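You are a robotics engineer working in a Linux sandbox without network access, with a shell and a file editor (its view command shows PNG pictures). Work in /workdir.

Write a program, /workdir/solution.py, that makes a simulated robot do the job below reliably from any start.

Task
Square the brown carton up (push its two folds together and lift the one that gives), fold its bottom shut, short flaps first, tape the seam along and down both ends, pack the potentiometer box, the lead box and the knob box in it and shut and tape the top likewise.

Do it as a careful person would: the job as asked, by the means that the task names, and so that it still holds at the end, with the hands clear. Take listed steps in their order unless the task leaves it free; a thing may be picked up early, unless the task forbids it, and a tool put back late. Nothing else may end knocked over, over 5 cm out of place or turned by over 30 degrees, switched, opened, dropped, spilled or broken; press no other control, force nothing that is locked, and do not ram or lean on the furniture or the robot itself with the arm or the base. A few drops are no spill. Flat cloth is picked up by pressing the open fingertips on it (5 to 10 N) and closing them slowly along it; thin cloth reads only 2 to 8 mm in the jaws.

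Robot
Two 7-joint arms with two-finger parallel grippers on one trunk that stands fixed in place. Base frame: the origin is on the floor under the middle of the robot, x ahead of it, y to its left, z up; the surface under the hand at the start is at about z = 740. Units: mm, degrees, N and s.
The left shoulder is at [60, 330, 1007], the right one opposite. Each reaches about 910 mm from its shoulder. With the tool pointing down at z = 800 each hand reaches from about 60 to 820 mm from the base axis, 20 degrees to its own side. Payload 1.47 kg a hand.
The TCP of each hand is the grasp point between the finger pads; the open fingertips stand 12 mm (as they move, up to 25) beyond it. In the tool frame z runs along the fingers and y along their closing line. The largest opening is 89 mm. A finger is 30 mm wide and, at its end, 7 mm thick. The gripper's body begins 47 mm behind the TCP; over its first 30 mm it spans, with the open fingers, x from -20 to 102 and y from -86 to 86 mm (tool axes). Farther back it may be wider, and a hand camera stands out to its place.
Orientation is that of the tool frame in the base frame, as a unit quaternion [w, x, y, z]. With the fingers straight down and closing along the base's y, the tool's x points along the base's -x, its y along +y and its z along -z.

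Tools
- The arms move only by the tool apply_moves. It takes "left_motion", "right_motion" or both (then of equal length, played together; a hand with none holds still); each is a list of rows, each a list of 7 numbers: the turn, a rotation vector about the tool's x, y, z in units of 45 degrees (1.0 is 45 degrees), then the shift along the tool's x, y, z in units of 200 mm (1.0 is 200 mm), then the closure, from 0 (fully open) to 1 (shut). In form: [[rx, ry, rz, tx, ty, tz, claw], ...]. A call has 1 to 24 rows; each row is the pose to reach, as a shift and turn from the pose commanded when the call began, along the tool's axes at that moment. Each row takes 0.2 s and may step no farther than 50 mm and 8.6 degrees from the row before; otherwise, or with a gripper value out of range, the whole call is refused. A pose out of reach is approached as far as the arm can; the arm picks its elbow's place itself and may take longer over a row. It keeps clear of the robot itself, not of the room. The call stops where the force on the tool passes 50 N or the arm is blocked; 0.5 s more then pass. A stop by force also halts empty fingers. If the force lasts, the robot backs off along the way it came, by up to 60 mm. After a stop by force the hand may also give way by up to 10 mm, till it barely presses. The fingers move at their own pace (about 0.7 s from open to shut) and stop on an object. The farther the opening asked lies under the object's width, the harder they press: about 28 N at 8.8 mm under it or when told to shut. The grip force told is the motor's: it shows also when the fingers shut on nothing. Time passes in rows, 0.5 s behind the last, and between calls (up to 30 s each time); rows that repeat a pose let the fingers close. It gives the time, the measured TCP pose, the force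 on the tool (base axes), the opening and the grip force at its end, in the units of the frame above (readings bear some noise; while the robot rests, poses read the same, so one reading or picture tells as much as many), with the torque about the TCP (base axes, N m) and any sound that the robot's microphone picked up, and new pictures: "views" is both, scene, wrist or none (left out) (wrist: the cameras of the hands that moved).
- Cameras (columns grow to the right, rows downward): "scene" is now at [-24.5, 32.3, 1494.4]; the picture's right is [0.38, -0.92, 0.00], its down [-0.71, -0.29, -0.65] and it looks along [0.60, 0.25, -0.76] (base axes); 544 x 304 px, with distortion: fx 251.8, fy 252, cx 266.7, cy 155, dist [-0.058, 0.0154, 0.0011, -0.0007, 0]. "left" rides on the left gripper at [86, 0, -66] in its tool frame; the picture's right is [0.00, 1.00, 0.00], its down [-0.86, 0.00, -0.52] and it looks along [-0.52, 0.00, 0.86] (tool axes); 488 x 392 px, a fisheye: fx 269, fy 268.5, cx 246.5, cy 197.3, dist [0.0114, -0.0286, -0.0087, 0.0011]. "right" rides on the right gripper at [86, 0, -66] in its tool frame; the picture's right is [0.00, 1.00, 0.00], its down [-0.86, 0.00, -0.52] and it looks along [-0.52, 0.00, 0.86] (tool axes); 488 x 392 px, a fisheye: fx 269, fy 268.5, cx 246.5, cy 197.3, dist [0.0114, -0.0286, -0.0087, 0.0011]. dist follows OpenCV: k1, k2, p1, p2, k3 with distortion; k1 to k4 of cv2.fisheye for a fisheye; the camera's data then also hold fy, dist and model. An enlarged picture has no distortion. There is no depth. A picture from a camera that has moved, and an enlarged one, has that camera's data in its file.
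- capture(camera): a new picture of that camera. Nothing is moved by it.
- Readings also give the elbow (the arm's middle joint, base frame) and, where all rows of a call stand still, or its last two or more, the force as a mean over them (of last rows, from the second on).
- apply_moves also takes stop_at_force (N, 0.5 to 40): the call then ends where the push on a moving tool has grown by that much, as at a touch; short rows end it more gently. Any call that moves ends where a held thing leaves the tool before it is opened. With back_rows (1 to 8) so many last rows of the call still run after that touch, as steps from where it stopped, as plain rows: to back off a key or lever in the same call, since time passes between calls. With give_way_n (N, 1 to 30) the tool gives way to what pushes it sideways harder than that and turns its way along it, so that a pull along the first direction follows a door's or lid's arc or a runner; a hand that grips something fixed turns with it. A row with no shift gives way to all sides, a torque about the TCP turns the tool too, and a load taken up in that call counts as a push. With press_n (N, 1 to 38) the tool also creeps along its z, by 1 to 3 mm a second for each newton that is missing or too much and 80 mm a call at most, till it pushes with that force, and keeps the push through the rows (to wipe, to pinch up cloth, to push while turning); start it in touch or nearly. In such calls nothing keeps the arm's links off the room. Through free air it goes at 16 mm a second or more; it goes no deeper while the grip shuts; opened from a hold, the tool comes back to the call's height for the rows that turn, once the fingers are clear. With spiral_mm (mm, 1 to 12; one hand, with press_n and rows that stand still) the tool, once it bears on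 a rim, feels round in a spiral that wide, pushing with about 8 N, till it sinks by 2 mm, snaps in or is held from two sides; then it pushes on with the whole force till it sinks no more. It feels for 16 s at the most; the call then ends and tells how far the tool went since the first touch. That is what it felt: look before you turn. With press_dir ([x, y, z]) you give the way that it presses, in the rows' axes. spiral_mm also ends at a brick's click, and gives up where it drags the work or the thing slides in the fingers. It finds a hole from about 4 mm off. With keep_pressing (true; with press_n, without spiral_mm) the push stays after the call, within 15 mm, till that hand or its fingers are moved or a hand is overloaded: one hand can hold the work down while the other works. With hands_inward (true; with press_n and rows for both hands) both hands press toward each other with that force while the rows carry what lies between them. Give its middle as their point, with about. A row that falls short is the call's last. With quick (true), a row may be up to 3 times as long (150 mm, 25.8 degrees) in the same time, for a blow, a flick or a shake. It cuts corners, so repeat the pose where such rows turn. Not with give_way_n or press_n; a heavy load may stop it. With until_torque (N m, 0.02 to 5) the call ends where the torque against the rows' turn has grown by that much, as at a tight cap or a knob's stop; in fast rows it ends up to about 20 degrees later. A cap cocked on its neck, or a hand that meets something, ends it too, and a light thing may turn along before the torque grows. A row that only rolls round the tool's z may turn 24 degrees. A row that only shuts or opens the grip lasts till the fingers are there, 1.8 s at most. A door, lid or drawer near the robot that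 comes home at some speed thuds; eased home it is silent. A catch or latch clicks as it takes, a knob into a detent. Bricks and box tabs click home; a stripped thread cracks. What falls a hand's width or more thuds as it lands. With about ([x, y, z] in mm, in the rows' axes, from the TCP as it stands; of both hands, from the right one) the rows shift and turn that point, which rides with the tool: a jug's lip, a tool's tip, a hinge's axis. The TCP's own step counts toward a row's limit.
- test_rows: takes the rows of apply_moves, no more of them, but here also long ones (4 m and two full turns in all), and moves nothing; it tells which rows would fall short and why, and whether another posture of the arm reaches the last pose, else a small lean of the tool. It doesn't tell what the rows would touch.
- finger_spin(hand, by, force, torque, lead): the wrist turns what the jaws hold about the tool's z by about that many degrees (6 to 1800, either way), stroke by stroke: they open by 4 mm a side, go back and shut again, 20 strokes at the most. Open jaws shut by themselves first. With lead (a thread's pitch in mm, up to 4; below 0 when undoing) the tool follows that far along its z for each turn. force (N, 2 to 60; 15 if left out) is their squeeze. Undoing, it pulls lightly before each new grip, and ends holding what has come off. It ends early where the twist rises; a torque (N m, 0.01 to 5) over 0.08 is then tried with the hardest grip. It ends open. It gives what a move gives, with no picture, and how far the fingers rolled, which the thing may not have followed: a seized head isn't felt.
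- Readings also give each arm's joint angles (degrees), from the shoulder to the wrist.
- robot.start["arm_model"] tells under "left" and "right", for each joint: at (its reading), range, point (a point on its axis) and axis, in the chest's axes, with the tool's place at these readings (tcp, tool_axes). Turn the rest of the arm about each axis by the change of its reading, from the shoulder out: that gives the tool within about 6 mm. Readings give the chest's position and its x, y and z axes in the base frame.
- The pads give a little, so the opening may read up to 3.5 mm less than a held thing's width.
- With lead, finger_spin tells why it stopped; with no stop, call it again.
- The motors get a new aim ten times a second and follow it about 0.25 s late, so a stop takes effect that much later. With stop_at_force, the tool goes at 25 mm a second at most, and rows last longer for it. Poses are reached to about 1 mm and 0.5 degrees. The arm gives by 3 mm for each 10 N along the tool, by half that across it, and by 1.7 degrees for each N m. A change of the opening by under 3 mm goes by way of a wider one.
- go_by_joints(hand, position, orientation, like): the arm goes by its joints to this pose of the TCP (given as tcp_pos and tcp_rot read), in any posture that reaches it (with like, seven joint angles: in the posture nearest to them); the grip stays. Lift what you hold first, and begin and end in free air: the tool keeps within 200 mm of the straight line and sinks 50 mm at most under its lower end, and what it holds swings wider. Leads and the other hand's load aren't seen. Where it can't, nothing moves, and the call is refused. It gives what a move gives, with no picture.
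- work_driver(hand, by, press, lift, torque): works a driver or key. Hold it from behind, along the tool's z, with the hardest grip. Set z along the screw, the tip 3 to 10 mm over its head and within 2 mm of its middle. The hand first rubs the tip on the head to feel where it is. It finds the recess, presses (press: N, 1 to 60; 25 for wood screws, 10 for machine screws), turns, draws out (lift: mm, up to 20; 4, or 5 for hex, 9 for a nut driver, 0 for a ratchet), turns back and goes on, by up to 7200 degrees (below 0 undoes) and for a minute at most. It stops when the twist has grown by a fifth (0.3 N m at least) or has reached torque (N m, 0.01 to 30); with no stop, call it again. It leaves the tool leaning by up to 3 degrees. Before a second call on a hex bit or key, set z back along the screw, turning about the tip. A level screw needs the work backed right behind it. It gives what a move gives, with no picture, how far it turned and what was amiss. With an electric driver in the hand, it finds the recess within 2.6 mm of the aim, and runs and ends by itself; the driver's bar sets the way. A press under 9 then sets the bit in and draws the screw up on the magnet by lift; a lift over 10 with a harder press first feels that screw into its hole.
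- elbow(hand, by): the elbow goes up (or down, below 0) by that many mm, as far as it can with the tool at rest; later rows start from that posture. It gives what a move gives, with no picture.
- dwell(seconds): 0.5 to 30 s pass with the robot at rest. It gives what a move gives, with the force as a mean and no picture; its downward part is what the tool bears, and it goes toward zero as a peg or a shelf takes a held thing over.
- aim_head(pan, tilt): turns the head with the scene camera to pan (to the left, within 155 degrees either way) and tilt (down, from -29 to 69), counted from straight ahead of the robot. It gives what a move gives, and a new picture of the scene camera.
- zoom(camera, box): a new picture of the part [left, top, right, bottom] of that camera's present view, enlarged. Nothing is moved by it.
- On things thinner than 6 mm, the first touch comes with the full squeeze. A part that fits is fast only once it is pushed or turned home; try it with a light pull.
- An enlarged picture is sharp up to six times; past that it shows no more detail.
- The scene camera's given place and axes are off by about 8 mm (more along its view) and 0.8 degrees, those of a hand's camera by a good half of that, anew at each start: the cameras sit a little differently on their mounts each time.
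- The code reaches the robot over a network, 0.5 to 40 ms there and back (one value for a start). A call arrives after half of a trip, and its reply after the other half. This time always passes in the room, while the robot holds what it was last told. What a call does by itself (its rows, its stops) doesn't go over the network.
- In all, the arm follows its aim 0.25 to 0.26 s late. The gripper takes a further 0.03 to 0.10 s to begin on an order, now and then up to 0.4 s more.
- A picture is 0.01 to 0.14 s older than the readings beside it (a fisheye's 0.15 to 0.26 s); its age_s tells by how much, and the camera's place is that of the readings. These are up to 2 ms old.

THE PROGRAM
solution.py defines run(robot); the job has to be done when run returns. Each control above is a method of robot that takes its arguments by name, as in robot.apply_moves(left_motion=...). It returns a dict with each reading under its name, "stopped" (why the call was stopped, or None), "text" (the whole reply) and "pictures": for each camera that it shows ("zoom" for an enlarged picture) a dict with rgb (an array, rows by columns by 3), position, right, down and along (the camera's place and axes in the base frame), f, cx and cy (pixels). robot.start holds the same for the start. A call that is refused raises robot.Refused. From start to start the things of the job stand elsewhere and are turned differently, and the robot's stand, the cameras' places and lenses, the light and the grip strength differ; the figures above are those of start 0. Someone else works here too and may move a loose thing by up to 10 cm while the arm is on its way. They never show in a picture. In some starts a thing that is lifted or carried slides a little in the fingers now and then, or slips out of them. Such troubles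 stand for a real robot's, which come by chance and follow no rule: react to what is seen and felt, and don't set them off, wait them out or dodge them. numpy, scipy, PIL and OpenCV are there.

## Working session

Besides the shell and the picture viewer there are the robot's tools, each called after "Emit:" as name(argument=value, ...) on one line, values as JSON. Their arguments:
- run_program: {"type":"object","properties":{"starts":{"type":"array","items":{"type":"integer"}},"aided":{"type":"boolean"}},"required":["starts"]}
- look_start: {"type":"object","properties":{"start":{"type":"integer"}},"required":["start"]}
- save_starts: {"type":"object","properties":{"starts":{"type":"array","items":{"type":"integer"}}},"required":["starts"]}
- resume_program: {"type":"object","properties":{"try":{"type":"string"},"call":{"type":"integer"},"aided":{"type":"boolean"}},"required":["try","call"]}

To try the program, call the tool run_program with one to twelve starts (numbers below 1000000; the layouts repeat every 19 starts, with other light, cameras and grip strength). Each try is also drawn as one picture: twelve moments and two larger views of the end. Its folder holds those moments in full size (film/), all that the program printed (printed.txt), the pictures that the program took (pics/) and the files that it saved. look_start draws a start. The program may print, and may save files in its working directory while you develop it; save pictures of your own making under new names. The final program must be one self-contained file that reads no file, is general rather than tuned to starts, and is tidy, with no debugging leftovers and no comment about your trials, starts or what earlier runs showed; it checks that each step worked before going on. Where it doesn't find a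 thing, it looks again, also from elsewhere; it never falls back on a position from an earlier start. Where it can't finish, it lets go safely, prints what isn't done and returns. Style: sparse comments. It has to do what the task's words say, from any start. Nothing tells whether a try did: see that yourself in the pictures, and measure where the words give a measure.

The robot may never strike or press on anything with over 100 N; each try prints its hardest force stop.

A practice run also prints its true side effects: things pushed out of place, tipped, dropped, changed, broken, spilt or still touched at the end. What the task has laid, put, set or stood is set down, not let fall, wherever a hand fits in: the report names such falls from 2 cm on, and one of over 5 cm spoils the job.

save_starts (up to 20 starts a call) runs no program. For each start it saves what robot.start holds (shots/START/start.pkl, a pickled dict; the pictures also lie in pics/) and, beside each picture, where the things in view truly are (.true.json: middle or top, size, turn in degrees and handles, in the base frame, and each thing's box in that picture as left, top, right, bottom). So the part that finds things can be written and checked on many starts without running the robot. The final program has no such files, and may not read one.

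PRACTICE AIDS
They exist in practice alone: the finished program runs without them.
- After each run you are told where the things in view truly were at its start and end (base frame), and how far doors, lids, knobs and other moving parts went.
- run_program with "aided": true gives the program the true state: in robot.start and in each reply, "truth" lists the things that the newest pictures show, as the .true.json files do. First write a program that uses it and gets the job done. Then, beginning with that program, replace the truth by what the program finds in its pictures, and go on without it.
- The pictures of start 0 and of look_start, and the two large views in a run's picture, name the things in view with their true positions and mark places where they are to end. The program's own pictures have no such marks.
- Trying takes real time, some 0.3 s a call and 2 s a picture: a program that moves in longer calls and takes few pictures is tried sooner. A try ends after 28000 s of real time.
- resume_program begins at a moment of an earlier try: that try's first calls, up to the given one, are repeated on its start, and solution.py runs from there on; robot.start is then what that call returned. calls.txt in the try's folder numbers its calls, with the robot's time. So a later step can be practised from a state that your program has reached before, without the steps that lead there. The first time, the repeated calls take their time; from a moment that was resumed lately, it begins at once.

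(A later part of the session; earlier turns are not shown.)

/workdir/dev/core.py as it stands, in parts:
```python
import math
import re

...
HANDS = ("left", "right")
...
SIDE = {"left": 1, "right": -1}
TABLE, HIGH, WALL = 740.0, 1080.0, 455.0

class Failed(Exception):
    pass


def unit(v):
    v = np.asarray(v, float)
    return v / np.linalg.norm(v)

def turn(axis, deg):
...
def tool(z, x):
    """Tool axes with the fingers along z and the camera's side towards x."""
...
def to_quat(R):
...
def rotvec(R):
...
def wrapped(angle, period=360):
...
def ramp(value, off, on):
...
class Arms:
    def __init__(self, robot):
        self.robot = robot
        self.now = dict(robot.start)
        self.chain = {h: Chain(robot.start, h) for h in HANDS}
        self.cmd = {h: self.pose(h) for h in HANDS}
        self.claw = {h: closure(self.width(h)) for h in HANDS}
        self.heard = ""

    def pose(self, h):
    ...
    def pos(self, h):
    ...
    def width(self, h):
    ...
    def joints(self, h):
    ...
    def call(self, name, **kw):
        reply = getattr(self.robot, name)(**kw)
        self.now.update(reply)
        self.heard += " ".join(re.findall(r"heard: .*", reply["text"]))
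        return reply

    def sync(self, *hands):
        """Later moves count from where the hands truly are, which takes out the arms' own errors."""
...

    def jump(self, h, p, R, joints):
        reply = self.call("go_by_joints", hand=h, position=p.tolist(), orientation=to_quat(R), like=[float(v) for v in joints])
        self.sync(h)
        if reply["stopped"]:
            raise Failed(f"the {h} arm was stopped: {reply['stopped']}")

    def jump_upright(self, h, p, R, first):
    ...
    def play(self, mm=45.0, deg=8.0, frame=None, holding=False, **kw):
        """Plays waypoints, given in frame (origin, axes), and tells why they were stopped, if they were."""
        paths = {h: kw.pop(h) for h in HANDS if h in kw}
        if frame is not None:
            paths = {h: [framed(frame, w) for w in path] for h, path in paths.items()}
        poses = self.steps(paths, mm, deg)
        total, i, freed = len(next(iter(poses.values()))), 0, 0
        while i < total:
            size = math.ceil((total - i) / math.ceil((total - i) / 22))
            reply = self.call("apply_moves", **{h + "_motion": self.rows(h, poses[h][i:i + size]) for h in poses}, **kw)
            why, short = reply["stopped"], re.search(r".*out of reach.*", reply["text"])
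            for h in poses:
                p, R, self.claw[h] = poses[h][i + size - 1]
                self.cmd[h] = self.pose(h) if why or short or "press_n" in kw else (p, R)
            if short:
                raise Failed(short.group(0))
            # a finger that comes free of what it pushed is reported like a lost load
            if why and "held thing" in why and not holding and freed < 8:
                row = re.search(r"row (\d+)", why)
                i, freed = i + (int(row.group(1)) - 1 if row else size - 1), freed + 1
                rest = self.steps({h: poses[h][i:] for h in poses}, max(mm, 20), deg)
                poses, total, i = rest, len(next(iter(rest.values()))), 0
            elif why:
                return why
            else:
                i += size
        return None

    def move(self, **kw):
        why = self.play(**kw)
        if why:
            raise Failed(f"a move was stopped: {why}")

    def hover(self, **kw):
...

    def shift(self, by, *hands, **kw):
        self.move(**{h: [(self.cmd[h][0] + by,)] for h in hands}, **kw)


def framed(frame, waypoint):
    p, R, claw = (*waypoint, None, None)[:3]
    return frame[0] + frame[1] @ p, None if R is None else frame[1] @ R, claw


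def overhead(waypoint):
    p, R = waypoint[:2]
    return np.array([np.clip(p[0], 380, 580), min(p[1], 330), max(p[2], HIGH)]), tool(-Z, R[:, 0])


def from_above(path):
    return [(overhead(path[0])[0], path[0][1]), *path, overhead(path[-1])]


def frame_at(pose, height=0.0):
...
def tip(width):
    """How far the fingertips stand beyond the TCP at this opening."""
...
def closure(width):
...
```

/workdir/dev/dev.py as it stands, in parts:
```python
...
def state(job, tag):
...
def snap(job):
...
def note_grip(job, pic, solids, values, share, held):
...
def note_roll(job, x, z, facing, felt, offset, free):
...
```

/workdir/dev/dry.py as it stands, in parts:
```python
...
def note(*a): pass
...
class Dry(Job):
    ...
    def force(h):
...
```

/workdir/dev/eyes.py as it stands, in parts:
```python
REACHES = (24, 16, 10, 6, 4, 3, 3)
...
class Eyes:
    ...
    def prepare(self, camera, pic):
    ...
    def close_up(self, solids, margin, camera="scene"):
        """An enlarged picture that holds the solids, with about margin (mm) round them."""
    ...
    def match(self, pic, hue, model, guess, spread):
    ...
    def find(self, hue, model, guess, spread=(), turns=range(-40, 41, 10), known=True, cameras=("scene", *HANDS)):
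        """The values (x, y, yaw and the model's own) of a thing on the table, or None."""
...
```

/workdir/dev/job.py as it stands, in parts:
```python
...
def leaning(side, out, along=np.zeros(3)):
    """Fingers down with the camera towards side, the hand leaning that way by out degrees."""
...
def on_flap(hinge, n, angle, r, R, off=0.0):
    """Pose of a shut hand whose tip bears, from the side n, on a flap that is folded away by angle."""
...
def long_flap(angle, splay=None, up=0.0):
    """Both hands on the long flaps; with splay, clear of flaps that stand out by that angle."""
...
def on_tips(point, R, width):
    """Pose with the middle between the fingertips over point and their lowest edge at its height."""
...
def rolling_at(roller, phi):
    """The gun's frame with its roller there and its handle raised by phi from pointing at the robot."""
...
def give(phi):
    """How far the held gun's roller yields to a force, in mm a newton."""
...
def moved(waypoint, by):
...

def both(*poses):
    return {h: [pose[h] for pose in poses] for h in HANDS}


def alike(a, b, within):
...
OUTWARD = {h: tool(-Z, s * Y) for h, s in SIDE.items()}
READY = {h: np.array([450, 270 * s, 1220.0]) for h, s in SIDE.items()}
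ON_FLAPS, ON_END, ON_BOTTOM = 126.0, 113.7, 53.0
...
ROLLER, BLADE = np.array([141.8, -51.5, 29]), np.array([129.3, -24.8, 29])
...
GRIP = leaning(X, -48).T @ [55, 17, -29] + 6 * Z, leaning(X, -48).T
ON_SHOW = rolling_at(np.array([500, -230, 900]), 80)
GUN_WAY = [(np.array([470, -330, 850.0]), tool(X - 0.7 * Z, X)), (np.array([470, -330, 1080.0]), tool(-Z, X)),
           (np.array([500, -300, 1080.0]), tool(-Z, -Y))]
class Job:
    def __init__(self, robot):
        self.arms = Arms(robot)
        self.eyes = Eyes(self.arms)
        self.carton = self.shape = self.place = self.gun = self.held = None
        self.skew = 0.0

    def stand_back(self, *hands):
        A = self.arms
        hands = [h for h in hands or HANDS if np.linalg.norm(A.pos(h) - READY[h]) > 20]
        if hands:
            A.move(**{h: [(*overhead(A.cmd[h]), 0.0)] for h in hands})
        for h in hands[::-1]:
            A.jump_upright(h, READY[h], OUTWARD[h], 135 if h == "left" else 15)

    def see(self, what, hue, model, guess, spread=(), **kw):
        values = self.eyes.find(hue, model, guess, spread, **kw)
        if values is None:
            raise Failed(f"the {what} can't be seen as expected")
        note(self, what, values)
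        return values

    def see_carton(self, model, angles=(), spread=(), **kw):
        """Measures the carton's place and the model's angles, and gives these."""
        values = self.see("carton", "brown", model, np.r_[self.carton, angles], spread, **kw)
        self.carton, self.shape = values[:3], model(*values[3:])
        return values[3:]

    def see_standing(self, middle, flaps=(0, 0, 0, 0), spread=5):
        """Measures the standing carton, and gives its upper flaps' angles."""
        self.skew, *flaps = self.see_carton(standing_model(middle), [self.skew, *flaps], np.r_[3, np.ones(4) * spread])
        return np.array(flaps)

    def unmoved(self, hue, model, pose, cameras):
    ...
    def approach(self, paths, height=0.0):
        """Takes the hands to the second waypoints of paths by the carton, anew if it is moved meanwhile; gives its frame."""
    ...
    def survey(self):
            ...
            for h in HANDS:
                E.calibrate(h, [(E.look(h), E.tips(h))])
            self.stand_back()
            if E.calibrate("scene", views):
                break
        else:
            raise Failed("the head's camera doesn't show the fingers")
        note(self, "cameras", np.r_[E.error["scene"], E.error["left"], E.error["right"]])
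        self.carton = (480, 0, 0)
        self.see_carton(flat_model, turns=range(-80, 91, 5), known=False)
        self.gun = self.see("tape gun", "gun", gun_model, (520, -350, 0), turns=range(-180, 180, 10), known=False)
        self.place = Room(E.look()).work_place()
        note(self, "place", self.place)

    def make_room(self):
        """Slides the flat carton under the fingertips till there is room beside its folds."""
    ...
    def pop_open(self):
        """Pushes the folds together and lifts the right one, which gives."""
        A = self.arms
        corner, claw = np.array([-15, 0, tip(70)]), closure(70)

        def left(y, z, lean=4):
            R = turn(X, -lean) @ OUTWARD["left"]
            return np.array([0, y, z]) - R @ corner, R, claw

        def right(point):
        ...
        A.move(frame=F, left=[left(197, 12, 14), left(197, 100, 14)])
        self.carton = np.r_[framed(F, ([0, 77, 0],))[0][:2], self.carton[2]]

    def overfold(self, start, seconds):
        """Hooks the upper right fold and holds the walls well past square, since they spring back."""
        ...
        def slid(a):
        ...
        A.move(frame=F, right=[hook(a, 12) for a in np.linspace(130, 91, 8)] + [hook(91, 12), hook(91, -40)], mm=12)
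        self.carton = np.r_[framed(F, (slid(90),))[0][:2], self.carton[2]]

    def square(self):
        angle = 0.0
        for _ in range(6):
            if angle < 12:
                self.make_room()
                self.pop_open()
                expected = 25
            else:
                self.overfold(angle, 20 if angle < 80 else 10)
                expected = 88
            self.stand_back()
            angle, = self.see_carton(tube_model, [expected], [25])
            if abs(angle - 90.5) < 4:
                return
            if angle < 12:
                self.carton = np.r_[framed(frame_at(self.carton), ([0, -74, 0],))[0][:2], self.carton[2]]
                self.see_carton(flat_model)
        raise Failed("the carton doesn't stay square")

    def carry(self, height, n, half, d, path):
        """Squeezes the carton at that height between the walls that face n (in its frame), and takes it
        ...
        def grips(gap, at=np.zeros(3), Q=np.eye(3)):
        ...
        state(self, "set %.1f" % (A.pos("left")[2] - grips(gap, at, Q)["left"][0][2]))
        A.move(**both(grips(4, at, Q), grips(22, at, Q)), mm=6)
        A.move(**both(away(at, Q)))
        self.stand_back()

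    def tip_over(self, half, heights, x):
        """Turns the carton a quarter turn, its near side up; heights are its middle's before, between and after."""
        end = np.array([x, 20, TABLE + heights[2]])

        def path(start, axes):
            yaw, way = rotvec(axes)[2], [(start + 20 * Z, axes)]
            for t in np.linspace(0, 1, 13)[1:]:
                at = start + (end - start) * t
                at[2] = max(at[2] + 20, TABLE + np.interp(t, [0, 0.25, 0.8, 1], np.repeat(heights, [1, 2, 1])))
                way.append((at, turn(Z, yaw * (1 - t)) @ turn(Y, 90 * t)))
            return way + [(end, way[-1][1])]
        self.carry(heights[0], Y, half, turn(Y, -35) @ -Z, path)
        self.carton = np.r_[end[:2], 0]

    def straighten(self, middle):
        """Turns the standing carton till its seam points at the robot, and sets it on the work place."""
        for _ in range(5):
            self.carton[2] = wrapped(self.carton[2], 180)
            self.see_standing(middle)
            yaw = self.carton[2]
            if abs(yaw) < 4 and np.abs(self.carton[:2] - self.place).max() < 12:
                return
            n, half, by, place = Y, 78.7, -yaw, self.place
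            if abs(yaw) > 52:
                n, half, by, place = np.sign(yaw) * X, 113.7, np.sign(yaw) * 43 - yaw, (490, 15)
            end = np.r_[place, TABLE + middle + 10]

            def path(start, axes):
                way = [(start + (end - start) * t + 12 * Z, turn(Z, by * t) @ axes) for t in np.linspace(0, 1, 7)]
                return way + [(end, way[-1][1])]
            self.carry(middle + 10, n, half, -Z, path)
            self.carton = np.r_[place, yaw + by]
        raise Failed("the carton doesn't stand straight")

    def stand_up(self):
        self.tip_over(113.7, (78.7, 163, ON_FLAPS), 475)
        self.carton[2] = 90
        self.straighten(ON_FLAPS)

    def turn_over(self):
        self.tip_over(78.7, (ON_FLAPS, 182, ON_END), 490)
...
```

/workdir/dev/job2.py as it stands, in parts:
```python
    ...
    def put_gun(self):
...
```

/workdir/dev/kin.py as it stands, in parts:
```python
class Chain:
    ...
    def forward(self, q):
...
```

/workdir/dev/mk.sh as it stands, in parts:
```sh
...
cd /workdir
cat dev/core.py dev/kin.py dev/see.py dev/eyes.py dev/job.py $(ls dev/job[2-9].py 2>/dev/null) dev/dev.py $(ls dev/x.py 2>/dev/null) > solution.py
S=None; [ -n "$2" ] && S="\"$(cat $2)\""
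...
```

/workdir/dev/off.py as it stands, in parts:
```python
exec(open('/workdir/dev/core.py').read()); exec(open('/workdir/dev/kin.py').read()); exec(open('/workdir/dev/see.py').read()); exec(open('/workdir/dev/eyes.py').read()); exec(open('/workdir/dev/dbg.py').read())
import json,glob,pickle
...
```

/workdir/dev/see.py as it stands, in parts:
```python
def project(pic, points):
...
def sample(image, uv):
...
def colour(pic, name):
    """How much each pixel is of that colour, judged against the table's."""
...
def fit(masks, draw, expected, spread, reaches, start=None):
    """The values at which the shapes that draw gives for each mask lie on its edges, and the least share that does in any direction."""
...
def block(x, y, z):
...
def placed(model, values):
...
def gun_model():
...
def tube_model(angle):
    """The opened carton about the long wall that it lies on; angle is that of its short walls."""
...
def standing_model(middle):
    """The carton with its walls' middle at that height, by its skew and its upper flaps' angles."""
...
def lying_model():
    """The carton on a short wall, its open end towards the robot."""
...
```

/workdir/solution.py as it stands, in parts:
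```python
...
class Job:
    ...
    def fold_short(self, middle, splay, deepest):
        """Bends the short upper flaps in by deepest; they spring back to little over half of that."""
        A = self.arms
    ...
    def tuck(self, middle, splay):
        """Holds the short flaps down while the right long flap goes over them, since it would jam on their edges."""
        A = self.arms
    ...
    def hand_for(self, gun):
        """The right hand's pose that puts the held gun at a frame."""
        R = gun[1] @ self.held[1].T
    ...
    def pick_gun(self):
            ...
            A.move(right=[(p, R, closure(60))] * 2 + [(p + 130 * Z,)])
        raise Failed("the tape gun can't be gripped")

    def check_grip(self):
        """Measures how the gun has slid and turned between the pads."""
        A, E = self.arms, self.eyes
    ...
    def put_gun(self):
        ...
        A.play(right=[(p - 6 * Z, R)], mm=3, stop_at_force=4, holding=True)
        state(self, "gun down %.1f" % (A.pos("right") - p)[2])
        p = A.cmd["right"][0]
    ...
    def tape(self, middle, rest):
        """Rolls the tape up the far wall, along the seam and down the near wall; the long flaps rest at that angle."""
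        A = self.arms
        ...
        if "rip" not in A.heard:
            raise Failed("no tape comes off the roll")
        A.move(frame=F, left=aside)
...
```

```bash
cd /workdir
cp -r dev dev_bak1
python3 - <<'E'
import re
def sub(path, pairs):
    s=open(path).read()
    for a,b in pairs:
        assert s.count(a)==1,(path,a,s.count(a))
        s=s.replace(a,b)
    open(path,'w').write(s)
sub('dev/core.py',[
("import math\n","import itertools\nimport math\n"),
('''class Failed(Exception):
    pass
''','''class Failed(Exception):
    pass


class Slipped(Failed):
    pass
'''),
('''        self.heard = ""
''','''        self.trail, self.heard = [], ""
'''),
('''        reply = getattr(self.robot, name)(**kw)
''','''        try:
            reply = getattr(self.robot, name)(**kw)
        except self.robot.Refused as why:
            raise Refusal(f"{name} was refused: {why}") from None
'''),
('''class Slipped(Failed):
    pass
''','''class Slipped(Failed):
    pass


class Refusal(Failed):
    pass
'''),
('''    def jump(self, h, p, R, joints):
        reply = self.call("go_by_joints", hand=h, position=p.tolist(), orientation=to_quat(R), like=[float(v) for v in joints])
        self.sync(h)
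        if reply["stopped"]:
            raise Failed(f"the {h} arm was stopped: {reply['stopped']}")
''','''    def jump(self, h, p, R, joints, splits=2):
        try:
            why = self.call("go_by_joints", hand=h, position=p.tolist(), orientation=to_quat(R), like=[float(v) for v in joints])["stopped"]
        except Refusal:
            if not splits:
                raise
            middle = (self.joints(h) + joints) / 2
            self.jump(h, *self.chain[h].forward(middle)[:2], middle, splits - 1)
            return self.jump(h, p, R, joints, splits - 1)
        self.sync(h)
        self.trail = [{k: w for k, w in row.items() if k != h} for row in self.trail if set(row) != {h}]
        if why:
            raise stop(why)
'''),
('''            why, short = reply["stopped"], re.search(r".*out of reach.*", reply["text"])
            for h in poses:
''','''            why, short = reply["stopped"], re.search(r".*out of reach.*", reply["text"])
            row = re.search(r"row (\\d+)", why or "")
            done = int(row.group(1)) - 1 if row else 0 if why else size
            self.trail += [{h: (*self.cmd[h], self.claw[h]) for h in poses}] + [{h: poses[h][k] for h in poses} for k in range(i, i + done - 1)]
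            for h in poses:
'''),
('''                row = re.search(r"row (\\d+)", why)
                i, freed = i + (int(row.group(1)) - 1 if row else size - 1), freed + 1
''','''                i, freed = i + (done if row else size - 1), freed + 1
'''),
('''            raise Failed(f"a move was stopped: {why}")
''','''            raise stop(why)
'''),
('''    def shift(self, by, *hands, **kw):
        self.move(**{h: [(self.cmd[h][0] + by,)] for h in hands}, **kw)

''','''    def shift(self, by, *hands, **kw):
        self.move(**{h: [(self.cmd[h][0] + by,)] for h in hands}, **kw)

    def back_out(self, *hands):
        """Takes the hands back the way they came since they last went by joints."""
        rows = [{h: row[h] for h in hands if h in row} for row in self.trail[::-1]]
        trail = [{h: w for h, w in row.items() if h not in hands} for row in self.trail]
        for moving, group in itertools.groupby(filter(None, rows), tuple):
            group = list(group)
            self.move(**{h: [row[h] for row in group] for h in moving})
        self.trail = list(filter(None, trail))


def stop(why):
    return (Slipped if "held thing" in why else Failed)(f"a move was stopped: {why}")

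'''),
])
E
grep -rh "stopped\|Stopped" runs/0[34]*/printed.txt | cut -c1-260 | sort | uniq | head -20
```

```text
    raise Failed(f"a move was stopped: {why}")
<run_path>.Failed: a move was stopped: stopped in row 5 (left hand): the force on the tool changed by as much as was asked; the commanded pose now lies on the row's line, as far along as the tool got
FAILED ['File "solution.py", line 1236, in dev_run', 'File "<string>", line 1, in <module>', 'File "solution.py", line 964, in fold_long', 'File "solution.py", line 167, in move'] <run_path>.Failed: a move was stopped: stopped in row 6 (left hand): the force o
FAILED ['File "solution.py", line 750, in tip_over', 'File "solution.py", line 725, in carry', 'File "solution.py", line 149, in hover', 'File "solution.py", line 146, in move'] <run_path>.Failed: a move was stopped: stopped in row 11 (left hand): the arm was 
```

```bash
cd /workdir; cat > dev/ed.py <<'E'
def sub(path, pairs):
    s=open(path).read()
    for a,b in pairs:
        assert s.count(a)==1,(path,a,s.count(a))
        s=s.replace(a,b)
    open(path,'w').write(s)
E
python3 - <<'E'
import sys; sys.path.insert(0,'dev')
from ed import sub
sub('dev/core.py',[
('''        self.trail = [{k: w for k, w in row.items() if k != h} for row in self.trail if set(row) != {h}]
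''','''        self.forget(h)
'''),
('''        """Takes the hands back the way they came since they last went by joints."""
        rows = [{h: row[h] for h in hands if h in row} for row in self.trail[::-1]]
        trail = [{h: w for h, w in row.items() if h not in hands} for row in self.trail]
        for moving, group in itertools.groupby(filter(None, rows), tuple):
            group = list(group)
            self.move(**{h: [row[h] for row in group] for h in moving})
        self.trail = list(filter(None, trail))
''','''        """Takes the hands back the way they came since they were last in the clear."""
        rows = [{h: row[h] for h in hands if h in row} for row in self.trail[::-1]]
        try:
            for moving, group in itertools.groupby(filter(None, rows), tuple):
                group = list(group)
                self.move(**{h: [row[h] for row in group] for h in moving})
        finally:
            self.forget(*hands)

    def forget(self, *hands):
        self.trail = [{h: w for h, w in row.items() if h not in hands} for row in self.trail if set(row) - set(hands)]
'''),
])
sub('dev/job.py',[
('''        self.carton = self.shape = self.place = self.gun = self.held = None
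        self.skew = 0.0
''','''        self.carton = self.shape = self.place = self.gun = self.held = None
        self.skew, self.middle, self.flaps = 0.0, ON_FLAPS, np.zeros(4)

    def attempt(self, step, *args, tries=3):
        for left in range(tries)[::-1]:
            try:
                return step(*args)
            except Failed as trouble:
                self.withdraw()
                if not left:
                    raise
                print(f"Trying again, since {trouble}")

    def withdraw(self):
        """Takes both hands clear of the work."""
        A = self.arms
        try:
            A.back_out(*HANDS)
        except Failed:
            A.shift(40 * Z, *HANDS, mm=5, stop_at_force=15)
        if self.held is not None:
            self.stand_back("left")
            self.put_gun()
        self.stand_back()
'''),
('''        if hands:
            A.move(**{h: [(*overhead(A.cmd[h]), 0.0)] for h in hands})
''','''        if hands:
            A.forget(*hands)
            A.move(**{h: [(A.cmd[h][0] + np.clip(HIGH - A.cmd[h][0][2], 0, 40) * Z,), (*overhead(A.cmd[h]), 0.0)] for h in hands})
'''),
('''    def see_standing(self, middle, flaps=(0, 0, 0, 0), spread=5):
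        """Measures the standing carton, and gives its upper flaps' angles."""
        self.skew, *flaps = self.see_carton(standing_model(middle), [self.skew, *flaps], np.r_[3, np.ones(4) * spread])
        return np.array(flaps)
''','''    def see_standing(self, spread=5):
        """Measures the standing carton and its near, far, left and right upper flaps' angles."""
        self.carton[2] = wrapped(self.carton[2], 180)
        values = self.see_carton(standing_model(self.middle), np.r_[self.skew, self.flaps], np.r_[3, np.ones(4) * spread])
        self.skew, self.flaps = values[0], values[1:]
'''),
('''        self.carton = (480, 0, 0)
        self.see_carton(flat_model, turns=range(-80, 91, 5), known=False)
''','''        self.carton = (480, 0, 0)
        self.see_carton(flat_model, turns=range(-80, 91, 5), known=False)
        self.opening = 0.0
'''),
('''        self.carton = np.r_[framed(F, ([0, 77, 0],))[0][:2], self.carton[2]]

''','''        self.opening = 25.0

'''),
('''        self.carton = np.r_[framed(F, (slid(90),))[0][:2], self.carton[2]]

    def square(self):
        angle = 0.0
        for _ in range(6):
            if angle < 12:
                self.make_room()
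                self.pop_open()
                expected = 25
            else:
                self.overfold(angle, 20 if angle < 80 else 10)
                expected = 88
            self.stand_back()
            angle, = self.see_carton(tube_model, [expected], [25])
            if abs(angle - 90.5) < 4:
                return
            if angle < 12:
                self.carton = np.r_[framed(frame_at(self.carton), ([0, -74, 0],))[0][:2], self.carton[2]]
                self.see_carton(flat_model)
        raise Failed("the carton doesn't stay square")
''','''        self.carton, self.opening = aside(self.carton, -slide), 90.0

    def see_tube(self):
        """Measures the lying carton and how far it is opened."""
        pic, fits = self.eyes.close_up([block((250, 750), (-260, 300), (TABLE, 900))], 0), []
        for angle in (self.opening, 4, 25, 55, 90):
            fits.append(self.eyes.match(pic, "brown", tube_model, np.r_[self.carton, angle], [60, 60, 30, 25]))
            if fits[0][1] > 0.55:
                break
        values = max(fits, key=lambda found: found[1])[0]
        self.carton = values[:3]
        self.opening, = self.see_carton(tube_model, values[3:], [25])

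    def square(self):
        for _ in range(7):
            self.see_tube()
            if abs(self.opening - 90.5) < 4:
                return
            if self.opening < 12:
                self.pop_open()
            else:
                self.overfold(self.opening, 20 if self.opening < 80 else 10)
            self.stand_back()
        raise Failed("the carton doesn't stay square")
'''),
])
E
grep -n "flat_model\|77\b" dev/job.py dev/eyes.py; cat dev/off.py
```

```text
dev/job.py:25:    return {h: on_flap(77 * s * Y + (51 + up) * Z, s * Y, angle, np.interp(angle, [0, 60, 90], [68, 52, 46]), leaning(s * Y, 27), off)
dev/job.py:61:HAND = np.vstack([block((77, 108), (-13, 13), (-66,)), block((-15, 15), (-84, 84), (-60,)), block((-54,), (-15, 15), (-100,))])
dev/job.py:181:        self.see_carton(flat_model, turns=range(-80, 91, 5), known=False)
dev/job.py:211:            self.see_carton(flat_model)
exec(open('/workdir/dev/core.py').read()); exec(open('/workdir/dev/kin.py').read()); exec(open('/workdir/dev/see.py').read()); exec(open('/workdir/dev/eyes.py').read()); exec(open('/workdir/dev/dbg.py').read())
import json,glob,pickle
from PIL import Image
def load(path):
    d=json.load(open(path[:-4]+'.json'))
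    d={k:(np.array(v) if isinstance(v,list) else v) for k,v in d.items()}
    d['rgb']=np.array(Image.open(path).convert('RGB'))
    return d
def ortho(pic,o,a,b,ra,rb,s):
    us=np.arange(ra[0],ra[1],1/s); vs=np.arange(rb[1],rb[0],-1/s)
    P=o+us[None,:,None]*a+vs[:,None,None]*b
    uv=project(pic,P.reshape(-1,3)).reshape(len(vs),len(us),2).astype(np.float32)
    im=cv2.remap(pic['rgb'],uv[...,0],uv[...,1],cv2.INTER_CUBIC)
    return im
def grid(im,ra,rb,s,step=10):
    im=im.copy(); g=im.copy()
    for u in range(int(np.ceil(ra[0]/step))*step,int(ra[1]),step):
        x=int((u-ra[0])*s); cv2.line(g,(x,0),(x,im.shape[0]),(0,255,255),1)
        if u%(2*step)==0: cv2.putText(im,str(u),(x,12),0,0.4,(0,0,255),1);cv2.putText(g,str(u),(x,12),0,0.4,(0,0,255),1)
    for v in range(int(np.ceil(rb[0]/step))*step,int(rb[1]),step):
        y=int((rb[1]-v)*s); cv2.line(g,(0,y),(im.shape[1],y),(0,255,255),1)
        if v%(2*step)==0: cv2.putText(im,str(v),(0,y),0,0.4,(0,0,255),1);cv2.putText(g,str(v),(0,y),0,0.4,(0,0,255),1)
    return cv2.addWeighted(im,0.75,g,0.25,0)
def ray(pic,u,v):
    return unit(pic['along']+pic['right']*(u-pic['cx'])/pic['f']+pic['down']*(v-pic['cy'])/pic['f'])
def tri(obs):
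    Am=np.zeros((3,3));bb=np.zeros(3)
    for pic,u,v in obs:
        d=ray(pic,u,v);M=np.eye(3)-np.outer(d,d);Am+=M;bb+=M@pic['position']
    return np.linalg.solve(Am,bb)

def overlay(pic,solids,im=None,col=(0,255,0)):
    im=(pic['rgb'] if im is None else im).copy()
    sh=[project(pic,s) for s in solids]; i,j,t,n=outline(sh); c=np.vstack(sh)
    for p in (1-t)*c[i]+t*c[j]:
        if inside(pic,p): im[int(round(p[1])),int(round(p[0]))]=col
    return im
def grey(m): return np.dstack([(m*255).astype(np.uint8)]*3)
def sheet(ims,cols,scale=1):
    H=max(i.shape[0] for i in ims);W=max(i.shape[1] for i in ims);rows=-(-len(ims)//cols)
    o=np.zeros((rows*H,cols*W,3),np.uint8)
    for k,i in enumerate(ims): o[k//cols*H:k//cols*H+i.shape[0],k%cols*W:k%cols*W+i.shape[1]]=i
    Image.fromarray(o).resize((int(o.shape[1]*scale),int(o.shape[0]*scale)),Image.LANCZOS).save('/tmp/m.png')
import base64,zlib
def eyes_of(run,name='end'):
    d=pickle.loads(zlib.decompress(base64.b64decode(open('/workdir/runs/%s/state_%s.txt'%(run,name)).read())))
    E=Eyes(None); E.__dict__.update(d['eyes']); return E
def shot(run,n,E,camera='scene'):
    f=[f for f in sorted(glob.glob('/workdir/runs/%s/pics/%03d_*.png'%(run,n)))][0]
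    return E.prepare(camera,load(f))
```

```bash
cd /workdir; sed -n '/== turn_over/,$p' runs/049_start3/printed.txt | cut -c1-190 | grep -v "^  [a-z]" ; sed -n '/== tapeON/,/== cut/p' runs/049_start3/printed.txt | cut -c1-150
```

```text
== turn_over: call 244 t=396
unmoved? scene 0.37 [2.1, -2.1, 2.2] [0.37]
carton [491.2, 17.8, -0.8] true [493.   21.5 853.5] front [492. -55.] yaw 89.0 bbf=90 btf=1 bw=93 ftf=-0 lbf=90 lw=87 [0.65]
unmoved? scene 0.34 [2.2, 0.1, 0.5] [0.34]
carton [496.5, 21.5, -2.8, 1.2, 0.0, 2.3, 2.8, 0.5] btf=1 ftf=0 rtf=0 [0.60]
unmoved? scene 0.61 [-0.0, -0.2, 0.0] [0.61]
carton [516.4, 31.3, -0.2, 2.4, 0.0, 2.7, 1.0, 2.4] btf=1 ftf=0 rtf=0 [0.56]
== splay: call 296 t=470
unmoved? scene 0.55 [-0.3, -0.2, -0.1] [0.55]
    carton [] true [517.  33. 792.] front [519. -44.] yaw 179.0 bbf=90 btf=-72 bw=92 fbf=90 ftf=-69 lbf=90 lw=88 rtf=0 rw=88 [0.55]
carton [517.0, 31.9, -1.0, 2.6, 0.0, 2.3, -41.6, -38.7] btf=-42 ftf=-40 rtf=0 [0.62]
== end: call 308 t=501
== tapeON_FLAPS44: call 175 t=267
tape gun [447.6, -371.6, 10.2] [0.59]
unmoved? right 0.33 [0.8, -1.0, 0.4] [0.33]
  gripped t=277 l e[-1, 0, 0] F[0.8, -0.3, -0.4] w88 r e[1, 0, -1] F[1.1, -0.9, 0.4] w22
in hand [ 2.3 -0.4 -1.2] 0.28 centre err [-3.6 -0.2  1.4] handle [-97.  -17.1  30.6]
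unmoved? scene 0.29 [2.3, 1.1, 0.6] [0.29]
  held t=295 l e[1, -1, 5] F[-1.4, -0.9, 9.7] w46 r e[0, 0, 0] F[-0.6, 0.1, -4.5] w22
    carton [] true [511.5  41.5 866. ] front [507. -35.] yaw -1.0 bbf=89 btf=1 bw=92 fbf=88 ftf=0 lbf=90 lw=88 rbf=100 rw=88 [0.29]
    roll 114 -8 felt 3.4 off [0.7 0. ] F [ 3 -1  1] L [1 0 7] 
    roll 114 -8 felt 3.7 off [-1.5  0. ] F [4 0 1] L [-2  0  8] 
    roll 114 5 felt 4.9 off [-1.7  0. ] F [5 0 0] L [-2 -1  8] rip
    roll 114 25 felt 5.0 off [-1.7  0. ] F [ 5 -1 -1] L [-2  0 10] rip
    roll 114 42 felt 4.9 off [-1.8  0. ] F [5 0 1] L [-2  0  9] rip
    roll 100 53 felt 1.2 off [-1.8 -1.6] F [0 0 1] L [-1  1  8] rip
    roll 100 53 felt -0.4 off [-1.8 -3.8] F [-1  0  0] L [-1  1  9] 
    roll 100 53 felt 4.0 off [-1.8 -4.4] F [0 0 4] L [-2  0  9] 
    roll 100 53 felt 6.2 off [-1.8 -4.4] F [0 0 6] L [0 1 8] 
    roll 85 53 felt 9.8 off [-1.8 -3.4] F [ 0 -1 10] L [-1  0  8] rip
    roll 60 53 felt 7.4 off [-1.8 -3.3] F [0 0 7] L [-1  0  8] rip
    roll 35 53 felt 8.1 off [-1.8 -2.9] F [1 0 8] L [-1 -1  8] rip
    roll 10 53 felt 4.4 off [-1.8 -3.6] F [0 0 4] L [-1 -1  0] rip
    roll -15 53 felt 7.9 off [-1.8 -2.4] F [1 0 8] L [0 0 0] rip
    roll -40 53 felt 9.4 off [-1.8  0.4] F [-1  0  9] L [0 1 0] rip, rip
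    roll -65 53 felt 6.1 off [-1.8  0.5] F [-1 -1  6] L [ 0  1 -1] rip
    roll -85 53 felt 6.0 off [-1.8  0.5] F [-1 -1  6] L [0 0 0] rip
  backed t=351 l e[0, 0, 2] F[2.6, 0.1, -0.7] w89 r e[-2, -1, 1] F[-0.7, 0.5, 1.8] w22
    carton [] true [510.   42.5 867. ] front [507. -34.] yaw 0.0 bbf=90 btf=1 bw=93 fbf=90 ftf=0 lbf=90 lw=87 rbf=100 rw=87 [0.29]
    roll -100 53 felt 3.6 off [ 1.5 -0.5] F [0 0 4] L [ 1 -1  0] rip
    roll -114 42 felt 0.8 off [ 5.1 -0.5] F [-1 -1  1] L [1 0 0] 
    roll -114 42 felt 4.0 off [ 5.6 -0.5] F [-4  0  1] L [ 3  0 -1] 
    roll -114 28 felt 3.4 off [ 6.7 -0.5] F [-3 -1  1] L [ 4  0 -1] 
    roll -114 10 felt 3.6 off [ 7.5 -0.5] F [-4  0  1] L [3 0 0] rip
    roll -114 -8 felt 3.6 off [ 8.4 -0.5] F [-4  0  1] L [ 3 -1  0] rip
== cut126: call 226 t=360
```

```bash
cd /workdir; python3 - <<'E'
import sys; sys.path.insert(0,'dev')
from ed import sub
s=open('dev/job.py').read()
a=s.index("    def see_tube(self):"); b=s.index("    def carry(self")
s=s[:a]+'''    def see_tube(self):
        """Measures the lying carton and how far it is opened."""
        for angle in (self.opening, 25, 88, 55, 3):
            values = self.eyes.find("brown", tube_model, np.r_[self.carton, angle], [25])
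            if values is not None:
                note(self, "carton", values)
                self.carton, self.opening, self.shape = values[:3], values[3], tube_model(values[3])
                return
        raise Failed("the lying carton can't be seen as expected")

    def square(self):
        for _ in range(7):
            self.see_tube()
            if abs(self.opening - 90.5) < 4:
                return
            if self.opening < 12:
                self.carton = beside(self.carton, -76)
                self.see_carton(flat_model)
                self.make_room()
                self.pop_open()
            else:
                self.overfold(self.opening, 20 if self.opening < 80 else 10)
            self.stand_back()
        raise Failed("the carton doesn't stay square")

'''+s[b:]
a=s.index("    def tip_over(self")
s=s[:a]+'''    def tip_over(self, half, heights, x):
        """Turns the carton a quarter turn, its near side up; heights are its middle's before, between and after."""
        self.see_carton(lambda: self.shape)
        end = np.array([x, 20, TABLE + heights[2]])

        def path(start, axes):
            yaw, way = rotvec(axes)[2], [(start + 20 * Z, axes)]
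            for t in np.linspace(0, 1, 13)[1:]:
                at = start + (end - start) * t
                at[2] = max(at[2] + 20, TABLE + np.interp(t, [0, 0.25, 0.8, 1], np.repeat(heights, [1, 2, 1])))
                way.append((at, turn(Z, yaw * (1 - t)) @ turn(Y, 90 * t)))
            return way + [(end, way[-1][1])]
        self.carry(heights[0], Y, half, turn(Y, -35) @ -Z, path)
        self.carton = np.r_[end[:2], 0]

    def straighten(self, slack=12):
        """Turns the standing carton till its seam points at the robot, and sets it on the work place."""
        for _ in range(5):
            self.see_standing()
            yaw = self.carton[2]
            if abs(yaw) < slack / 3 and np.abs(self.carton[:2] - self.place).max() < slack:
                return
            n, half, by, place = Y, 78.7, -yaw, self.place
            if abs(yaw) > 52:
                n, half, by, place = np.sign(yaw) * X, 113.7, np.sign(yaw) * 43 - yaw, (490, 15)
            end = np.r_[place, TABLE + self.middle + 10]

            def path(start, axes):
                way = [(start + (end - start) * t + 12 * Z, turn(Z, by * t) @ axes) for t in np.linspace(0, 1, 7)]
                return way + [(end, way[-1][1])]
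            self.carry(self.middle + 10, n, half, -Z, path)
            self.carton = np.r_[place, yaw + by]
        raise Failed("the carton doesn't stand straight")

    def stand_up(self):
        self.attempt(self.tip_over, 113.7, (78.7, 163, ON_FLAPS), 475)
        self.carton[2] = 90
        self.attempt(self.straighten)

    def turn_over(self):
        self.attempt(self.tip_over, 78.7, (ON_FLAPS, 182, ON_END), 490)
        self.shape = lying_model()
        self.attempt(self.tip_over, 78.7, (ON_END, 138, ON_BOTTOM + 8), 495)
        self.middle, self.flaps = ON_BOTTOM, np.zeros(4)
        self.attempt(self.straighten)
'''
open('dev/job.py','w').write(s)
sub('dev/job.py',[
("self.carton, self.opening = aside(self.carton, -slide), 90.0","self.carton, self.opening = beside(self.carton, -slide), 90.0"),
("        self.opening = 25.0\n","        self.carton, self.opening = beside(self.carton, 77), 25.0\n"),
("        self.opening = 0.0\n","        self.carton = beside(self.carton, 76)\n"),
("self.skew, self.middle, self.flaps = 0.0, ON_FLAPS, np.zeros(4)","self.opening, self.skew, self.middle, self.flaps = 3.0, 0.0, ON_FLAPS, np.zeros(4)"),
('''def both(*poses):''','''def beside(pose, y):
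    return np.r_[framed(frame_at(pose), (y * Y,))[0][:2], pose[2]]


def both(*poses):'''),
('''        A.move(**both(grips(4, at, Q), grips(22, at, Q)), mm=6)
''','''        A.move(**both(grips(4, at, Q), grips(22, at, Q)), mm=6)
        A.forget(*HANDS)
'''),
])
E
cat > dev/job2.py <<'E'

    def fold_short(self, deepest):
        """Bends the short upper flaps in by deepest; they spring back to little over half of that."""
        A = self.arms
        self.see_standing()

        def at(a, off=0.0, up=0.0):
            lean = np.interp(a, [110, 160], [0.1, 0.03])
            return {h: on_flap((112 * s - 4 * s * ramp(a, 130, 160) * -s) * X + (47 + up) * Z, s * X, a, np.interp(a, [0, 90], [64, 53]),
                               tool((0.12 + lean - lean * s) * X - 0.12 * s * Y - Z, s * X), off) for h, s in SIDE.items()}
        clear = {h: moved(w, 60 * SIDE[h] * Y + 20 * Z) for h, w in at(0, 0, 45).items()}
        F = self.approach(both(at(0, 18, 45), at(0, 18, 28), at(90), at(deepest), clear), self.middle)
        A.move(frame=F, **both(at(0, 15), *[at(a) for a in np.arange(0, 111, 10)]), stop_at_force=20)
        self.flaps[:2] = 0.55 * deepest
        A.play(frame=F, **both(*[at(a) for a in np.linspace(112, deepest, 9)]), stop_at_force=10)
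        state(self, "short"); snap(self)
        A.call("dwell", seconds=3)
        A.move(frame=F, **both(*[at(a) for a in np.linspace(deepest - 10, 0.5 * deepest, 7)], at(0.5 * deepest, 0, 30), at(0, 0, 45), clear))
        self.stand_back()
        self.see_standing((12, 12, 5, 5))
        if self.flaps[:2].min() < 40:
            raise Failed("the short flaps aren't folded")

    def tuck(self):
        """Holds the short flaps down while the right long flap goes over them, since it would jam on their edges."""
        A = self.arms

        def hold(z):
            return on_tips([0, 36, z], leaning(Y, 6), 89)
        start = [long_flap(0, max(-self.flaps[3], 0), up)["right"] for up in (65, 42, 0)]
        F = self.approach({"left": [hold(190), hold(140), hold(43)], "right": [*start, long_flap(90)["right"]]}, self.middle)
        A.move(frame=F, left=[hold(85), hold(43)], right=start[2:], mm=15, stop_at_force=20)
        state(self, "held"); snap(self)
        A.move(frame=F, right=[long_flap(a)["right"] for a in np.linspace(0, 90, 13)], stop_at_force=15)
        state(self, "tucked"); snap(self)
        self.flaps[[0, 1, 3]] = 88, 88, 45
        A.move(frame=F, left=[hold(70), hold(190)], mm=30)
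        A.move(frame=F, right=[long_flap(a)["right"] for a in (80, 70, 60, 50, 40)] + start[:1])
        self.stand_back()
        self.see_standing((1, 1, 5, 10))

    def fold_long(self):
        """Folds the long flaps from both sides at once; they spring back to about half-way."""
        A = self.arms
        self.see_standing((1, 1, 15, 15))
        if self.proud and self.flaps[2:].max() < 25:
            self.tuck()
        self.proud = True
        start = [long_flap(0, max(-self.flaps[2:].min(), 0), up) for up in (65, 42, 0)]
        F = self.approach(both(*start, long_flap(90), long_flap(0, 15, 65)), self.middle)
        A.move(frame=F, **both(start[2], *[long_flap(a) for a in np.linspace(0, 90, 13)]), stop_at_force=12)
        self.flaps[:] = 90, 90, 45, 45
        A.move(frame=F, **both(*[long_flap(92)] * 3))
        state(self, "long"); snap(self)
        A.move(frame=F, **both(*[long_flap(a) for a in (80, 70, 60, 50, 40)], long_flap(0, 15, 65)))
        self.stand_back()
        self.see_standing((1, 1, 15, 15))
        if self.flaps[2:].min() < 28:
            raise Failed("the long flaps aren't folded")

    def shut(self, deepest):
        self.attempt(self.fold_short, deepest)
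        self.proud = deepest < 150
        self.attempt(self.fold_long, tries=4)

    def hand_for(self, gun):
        """The right hand's pose that puts the held gun at a frame."""
        R = gun[1] @ self.held[1].T
        return gun[0] - R @ self.held[0], R

    def see_gun(self, guess):
        return self.see("tape gun", "gun", gun_model, guess, turns=range(-180, 180, 10))

    def grip_gun(self):
        A = self.arms
        for _ in range(4):
            self.stand_back()
            gun = self.see_gun(self.gun)
            R = frame_at(gun)[1] @ GRIP[1].T
            p = frame_at(gun)[0] - R @ GRIP[0]
            A.prepare("right", [(p + 120 * Z, R), (p, R), (p + 70 * Z, R), *GUN_WAY], wrist=-50)
            A.hover(right=[(p + 45 * Z, R, closure(60))])
            if self.unmoved("gun", gun_model, gun, ("right", "scene")):
                A.move(right=[(p, R)], mm=5, stop_at_force=10)
                A.move(right=[(p, R, 1.0)] * 2)
                state(self, "gripped")
                if abs(A.width("right") - 22) < 4:
                    self.held = GRIP
                    self.gun = self.gun if self.astray else gun
                    return
                A.move(right=[(p, R, closure(60))] * 2)
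            A.move(right=[(p + 130 * Z,)])
        raise Failed("the tape gun can't be gripped")

    def pick_gun(self):
        A = self.arms
        self.grip_gun()
        self.astray = True
        p = A.cmd["right"][0]
        A.move(right=[(p + 30 * Z,)], mm=10, holding=True)
        A.move(right=[(p + 70 * Z,), *GUN_WAY], mm=30, deg=6, holding=True)
        A.hover(right=[self.hand_for(ON_SHOW)] * 3, mm=30, deg=6, holding=True)
        A.forget("right")
        self.shown = A.joints("right")
        self.check_grip()

    def check_grip(self):
        """Measures how the gun has slid and turned between the pads."""
        A, E = self.arms, self.eyes

        def held(v):
            return turn(Y, v[2]) @ GRIP[0] + GRIP[1] @ [v[0], 0, v[1]], turn(Y, v[2]) @ GRIP[1]

        def solids(v):
            origin, axes = framed(A.pose("right"), held(v))[:2]
            return [s @ axes.T + origin for s in gun_model()]
        pic = E.close_up(solids([0, 0, 0]), 40)
        values, share = fit([colour(pic, "gun")], lambda v: [[project(pic, s) for s in solids(v)]], np.zeros(3), [10, 3, 4], REACHES)
        note_grip(self, pic, solids(values), values, share, held(values))
        if share > 0.15:
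            self.held = held(values)

    def put_gun(self):
        A = self.arms
        p, R = self.hand_for(frame_at(self.gun))
        if self.shown is not None:
            A.move(right=[self.hand_for(ON_SHOW)], mm=30, deg=6, holding=True)
            A.jump("right", *self.hand_for(ON_SHOW), self.shown)
            A.move(right=GUN_WAY[::-1], mm=30, deg=6, holding=True)
        A.hover(right=[(p + 70 * Z, R), (p + 25 * Z,)], mm=30, deg=6, holding=True)
        A.play(right=[(p - 10 * Z, R)], mm=3, stop_at_force=4, holding=True)
        state(self, "gun down %.1f" % (A.pos("right") - p)[2])
        self.release_gun()

    def release_gun(self):
        A = self.arms
        self.held = self.shown = None
        A.sync("right")
        p, R = A.cmd["right"]
        A.move(right=[(p, R, closure(60))] * 3 + [(p + 40 * Z,), (p + np.clip(HIGH - p[2], 40, 150) * Z,)], mm=20)
        A.jump_upright("right", READY["right"], OUTWARD["right"], 15)

    def return_gun(self):
        """Sees to it that the gun lies where it was taken from."""
        for _ in range(3):
            if self.held is not None:
                self.put_gun()
            if alike(self.see_gun(self.gun) * [1, 1, 0], self.gun * [1, 1, 0], 22) and abs(wrapped(self.see_gun(self.gun)[2] - self.gun[2])) < 15:
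                self.astray = False
                return
            self.grip_gun()
            self.arms.shift(30 * Z, "right", mm=10, holding=True)
        raise Failed("the tape gun isn't back in its place")

    def tape(self):
        """Rolls the tape up the far wall, along the seam and down the near wall."""
        A = self.arms
        self.straighten(18)
        self.pick_gun()
        lean, upright, rest = leaning(X, -35), tool(-Z, X), self.flaps[2:].min()

        def hold(a, press=0.0):
            return on_tips([-60, 0, 53 + 54 * math.cos(math.radians(a)) - press], lean, min(154 - 108 * math.sin(math.radians(a)), 89))

        def back(x, y, z):
            return np.array([x + 15, y, z + tip(89)]), upright, 0.0
        aside = [moved(hold(90), [-15, 0, 40]), moved(hold(90), [-15, 150, 90])]
        behind = [back(60, 170, 150), back(122, 120, 110), back(122, 0, 90), back(122, 0, 10)]
        F = self.approach({"left": [moved(hold(rest), 90 * Z), moved(hold(rest), 30 * Z), hold(90), *aside]}, self.middle)
        A.move(frame=F, left=[moved(hold(rest), 10 * Z), *[hold(a) for a in np.linspace(rest, 90, 6)], hold(90, 5)], mm=8, stop_at_force=25)
        state(self, "held"); snap(self)
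        run = TapeRun(self, F)
        try:
            run.come_in()
            run.roll((113.7, -TAIL, 0, 3, 88))
            for z in (-TAIL, 0, 22, 42):
                run.roll((113.7, z, 0, 5, 88))
            run.roll((113.7, 48.8, 0, 5, 88), (113.7, 48.8, 30, 5, 87), (110, 52.8, 60, 5, 86), (110, 52.8, 90, 6, 85), (100, 52.8, 90, 6, 84))
            for x in (85, 60, 35):
                run.roll((x, 52.8, 90, 7, 82))
            if "rip" not in A.heard:
                raise Failed("no tape comes off the roll")
            self.flaps[:] = 90
            A.move(frame=F, left=aside)
            self.stand_back("left")
            for x, phi in ((10, 74), (-15, 64), (-40, 54), (-65, 46), (-85, 42)):
                run.roll((x, 52.8, 90, 6, phi))
            A.prepare("left", from_above([framed(F, w) for w in behind]))
            A.hover(frame=F, left=behind[:3])
            A.move(frame=F, left=[behind[3], back(114, 0, 10)], mm=10)
            state(self, "backed"); snap(self)
            run.offset[0] = 3
            run.roll((-100, 52.8, 90, 4.5, 42))
            run.roll((-110, 52.8, 90, 4, 42), (-110, 52.8, 120, 4, 42), (-113.7, 48.8, 150, 4, 42), (-113.7, 48.8, 180, 4, 42), (-113.7, 42, 180, 4.5, 42))
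            for z in (28, 10):
                run.roll((-113.7, z, 180, 4.5, 42))
            run.finish()
        finally:
            run.leave()
        A.back_out("left")
        self.stand_back("left")
        self.put_gun()
        self.check_tape()

    def check_tape(self):
        self.see_standing((1, 1, 10, 10))
        if self.flaps[2:].min() < 80:
            raise Failed("the tape doesn't hold the flaps down")
        pic, F = self.eyes.close_up(placed(lambda: self.shape, self.carton), 10), frame_at(self.carton, self.middle)
        for part, line in (("seam", np.linspace([-100, 0, 53], [100, 0, 53], 21)), ("near wall", np.linspace([-114, 0, 12], [-114, 0, 38], 6))):
            tints = [sample(pic["tint"], project(pic, (line + y * Y) @ F[1].T + F[0])[None])[0, :, :2].sum(1) for y in (-48, -8, 8, 48)]
            contrast = np.minimum(tints[1] - tints[0], tints[2] - tints[3])
            note(self, "tape on " + part, [contrast.min() * 10, np.median(contrast) * 10])
            if np.mean(contrast > 0.15) < 0.8:
                raise Failed(f"the tape can't be seen all along the {part}")

    def seal(self):
        try:
            self.attempt(self.tape, tries=5)
        finally:
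            self.attempt(self.return_gun)
E
cat > dev/run.py <<'E'


class TapeRun:
    """Guides the held gun's roller over the carton by feel. A station is x, z, the face's normal, the push and the handle's angle."""

    def __init__(self, job, frame):
        self.job, self.arms, self.frame = job, job.arms, frame
        self.offset, self.free, self.at = np.zeros(3), np.zeros(3), None

    def pose(self, x, z, facing, push, phi):
        n = turn(Y, -facing) @ X
        return self.job.hand_for(rolling_at([x, 0, z] + 12 * n - push * give(phi) @ n + self.offset, phi))

    def come_in(self):
        A, F, show = self.arms, self.frame, self.job.hand_for(ON_SHOW)
        way = [moved(self.pose(90, 90, 0, 0, 72), -120 * Y), self.pose(126, 75, 0, 0, 76), self.pose(126, 25, 0, 0, 86), self.pose(126, -TAIL, 0, 0, 88)]
        ahead = [self.pose(*s) for s in ((110, 53, 90, 6, 85), (-85, 53, 90, 6, 42), (-114, 45, 180, 4, 42), (-114, -TAIL, 180, 4, 42),
                                         (-125, -TAIL, 180, 0, 60), (-135, 100, 180, 0, 60))]
        A.prepare("right", [show, *[framed(F, w) for w in way + ahead], show])
        A.hover(frame=F, right=way[:2], mm=30, deg=6, holding=True)
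        self.at = 126, 25, 0, 0, 86
        A.hover(frame=F, right=way[2:], mm=15, deg=4, holding=True)
        A.call("dwell", seconds=1)
        self.free, A.heard = A.force("right"), ""

    def roll(self, *stations):
        A = self.arms
        x, z, facing, push, phi = self.at = stations[-1]
        n = turn(Y, -facing) @ X
        for _ in range(5):
            A.move(frame=self.frame, right=[self.pose(*s) for s in (*stations, self.at)], mm=5, deg=3, holding=True, stop_at_force=20)
            felt, stations = (A.force("right") - self.free) @ self.frame[1] @ n, [self.at]
            self.offset += np.clip(0.8 * (felt - push) * (n @ give(phi) @ n), -4, 4) * n
            note_roll(self.job, x, z, facing, felt, self.offset, self.free)
            if felt > push - 1.7:
                return
        raise Failed("the roller doesn't meet the carton")

    def finish(self):
        """Rolls on as far as the arm has room by its shoulder, then tilts the blade into the tape."""
        A, end = self.arms, 10
        try:
            for z in (-2, -TAIL):
                self.roll((-113.7, z, 180, 4.5, 42))
                end = z
        except Slipped:
            raise
        except Failed as trouble:
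            note(self.job, str(trouble), [end])
        A.heard = ""
        for phi in range(46, 67, 4):
            blade = (rolling_at(np.zeros(3), phi)[1] @ (BLADE - ROLLER))[0]
            self.at = -113.7 - max(blade - 12, 0), end, 180, 4, phi
            A.move(frame=self.frame, right=[self.pose(*self.at)] * 2, mm=4, deg=3, holding=True, stop_at_force=10)
            state(self.job, "tilt %d %s" % (phi, A.heard))
            if "snap" in A.heard:
                return

    def leave(self):
        """Lifts the gun off and over the carton, which also tears an uncut tape on the blade."""
        if self.at is not None:
            x, z, facing, _, phi = self.at
            x, phi = x + 16 * math.cos(math.radians(facing)), np.clip(phi, 58, 76)
            self.arms.move(frame=self.frame, right=[self.pose(x, z + 16 * (facing == 90), facing, 0, phi), self.pose(x, 100, facing, 0, phi)], mm=10, holding=True)
            self.arms.forget("right")


def run(robot):
    job = Job(robot)
    steps = [("finding the things", job.attempt, job.survey),
             ("squaring the carton up", job.attempt, job.square),
             ("standing it on end", job.stand_up),
             ("folding the bottom shut", job.shut, 162),
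             ("taping the bottom", job.seal),
             ("turning the carton over", job.turn_over),
             ("packing the three boxes", job.fill),
             ("folding the top shut", job.shut, 112),
             ("taping the top", job.seal)]
    for done, (_, step, *args) in enumerate(steps):
        try:
            step(*args)
        except Failed as trouble:
            print(f"Stopped, since {trouble}. Not done: {', '.join(name for name, *_ in steps[done:])}.")
            return
    print("The carton is packed and taped.")
E
```

```text
(no output)
```

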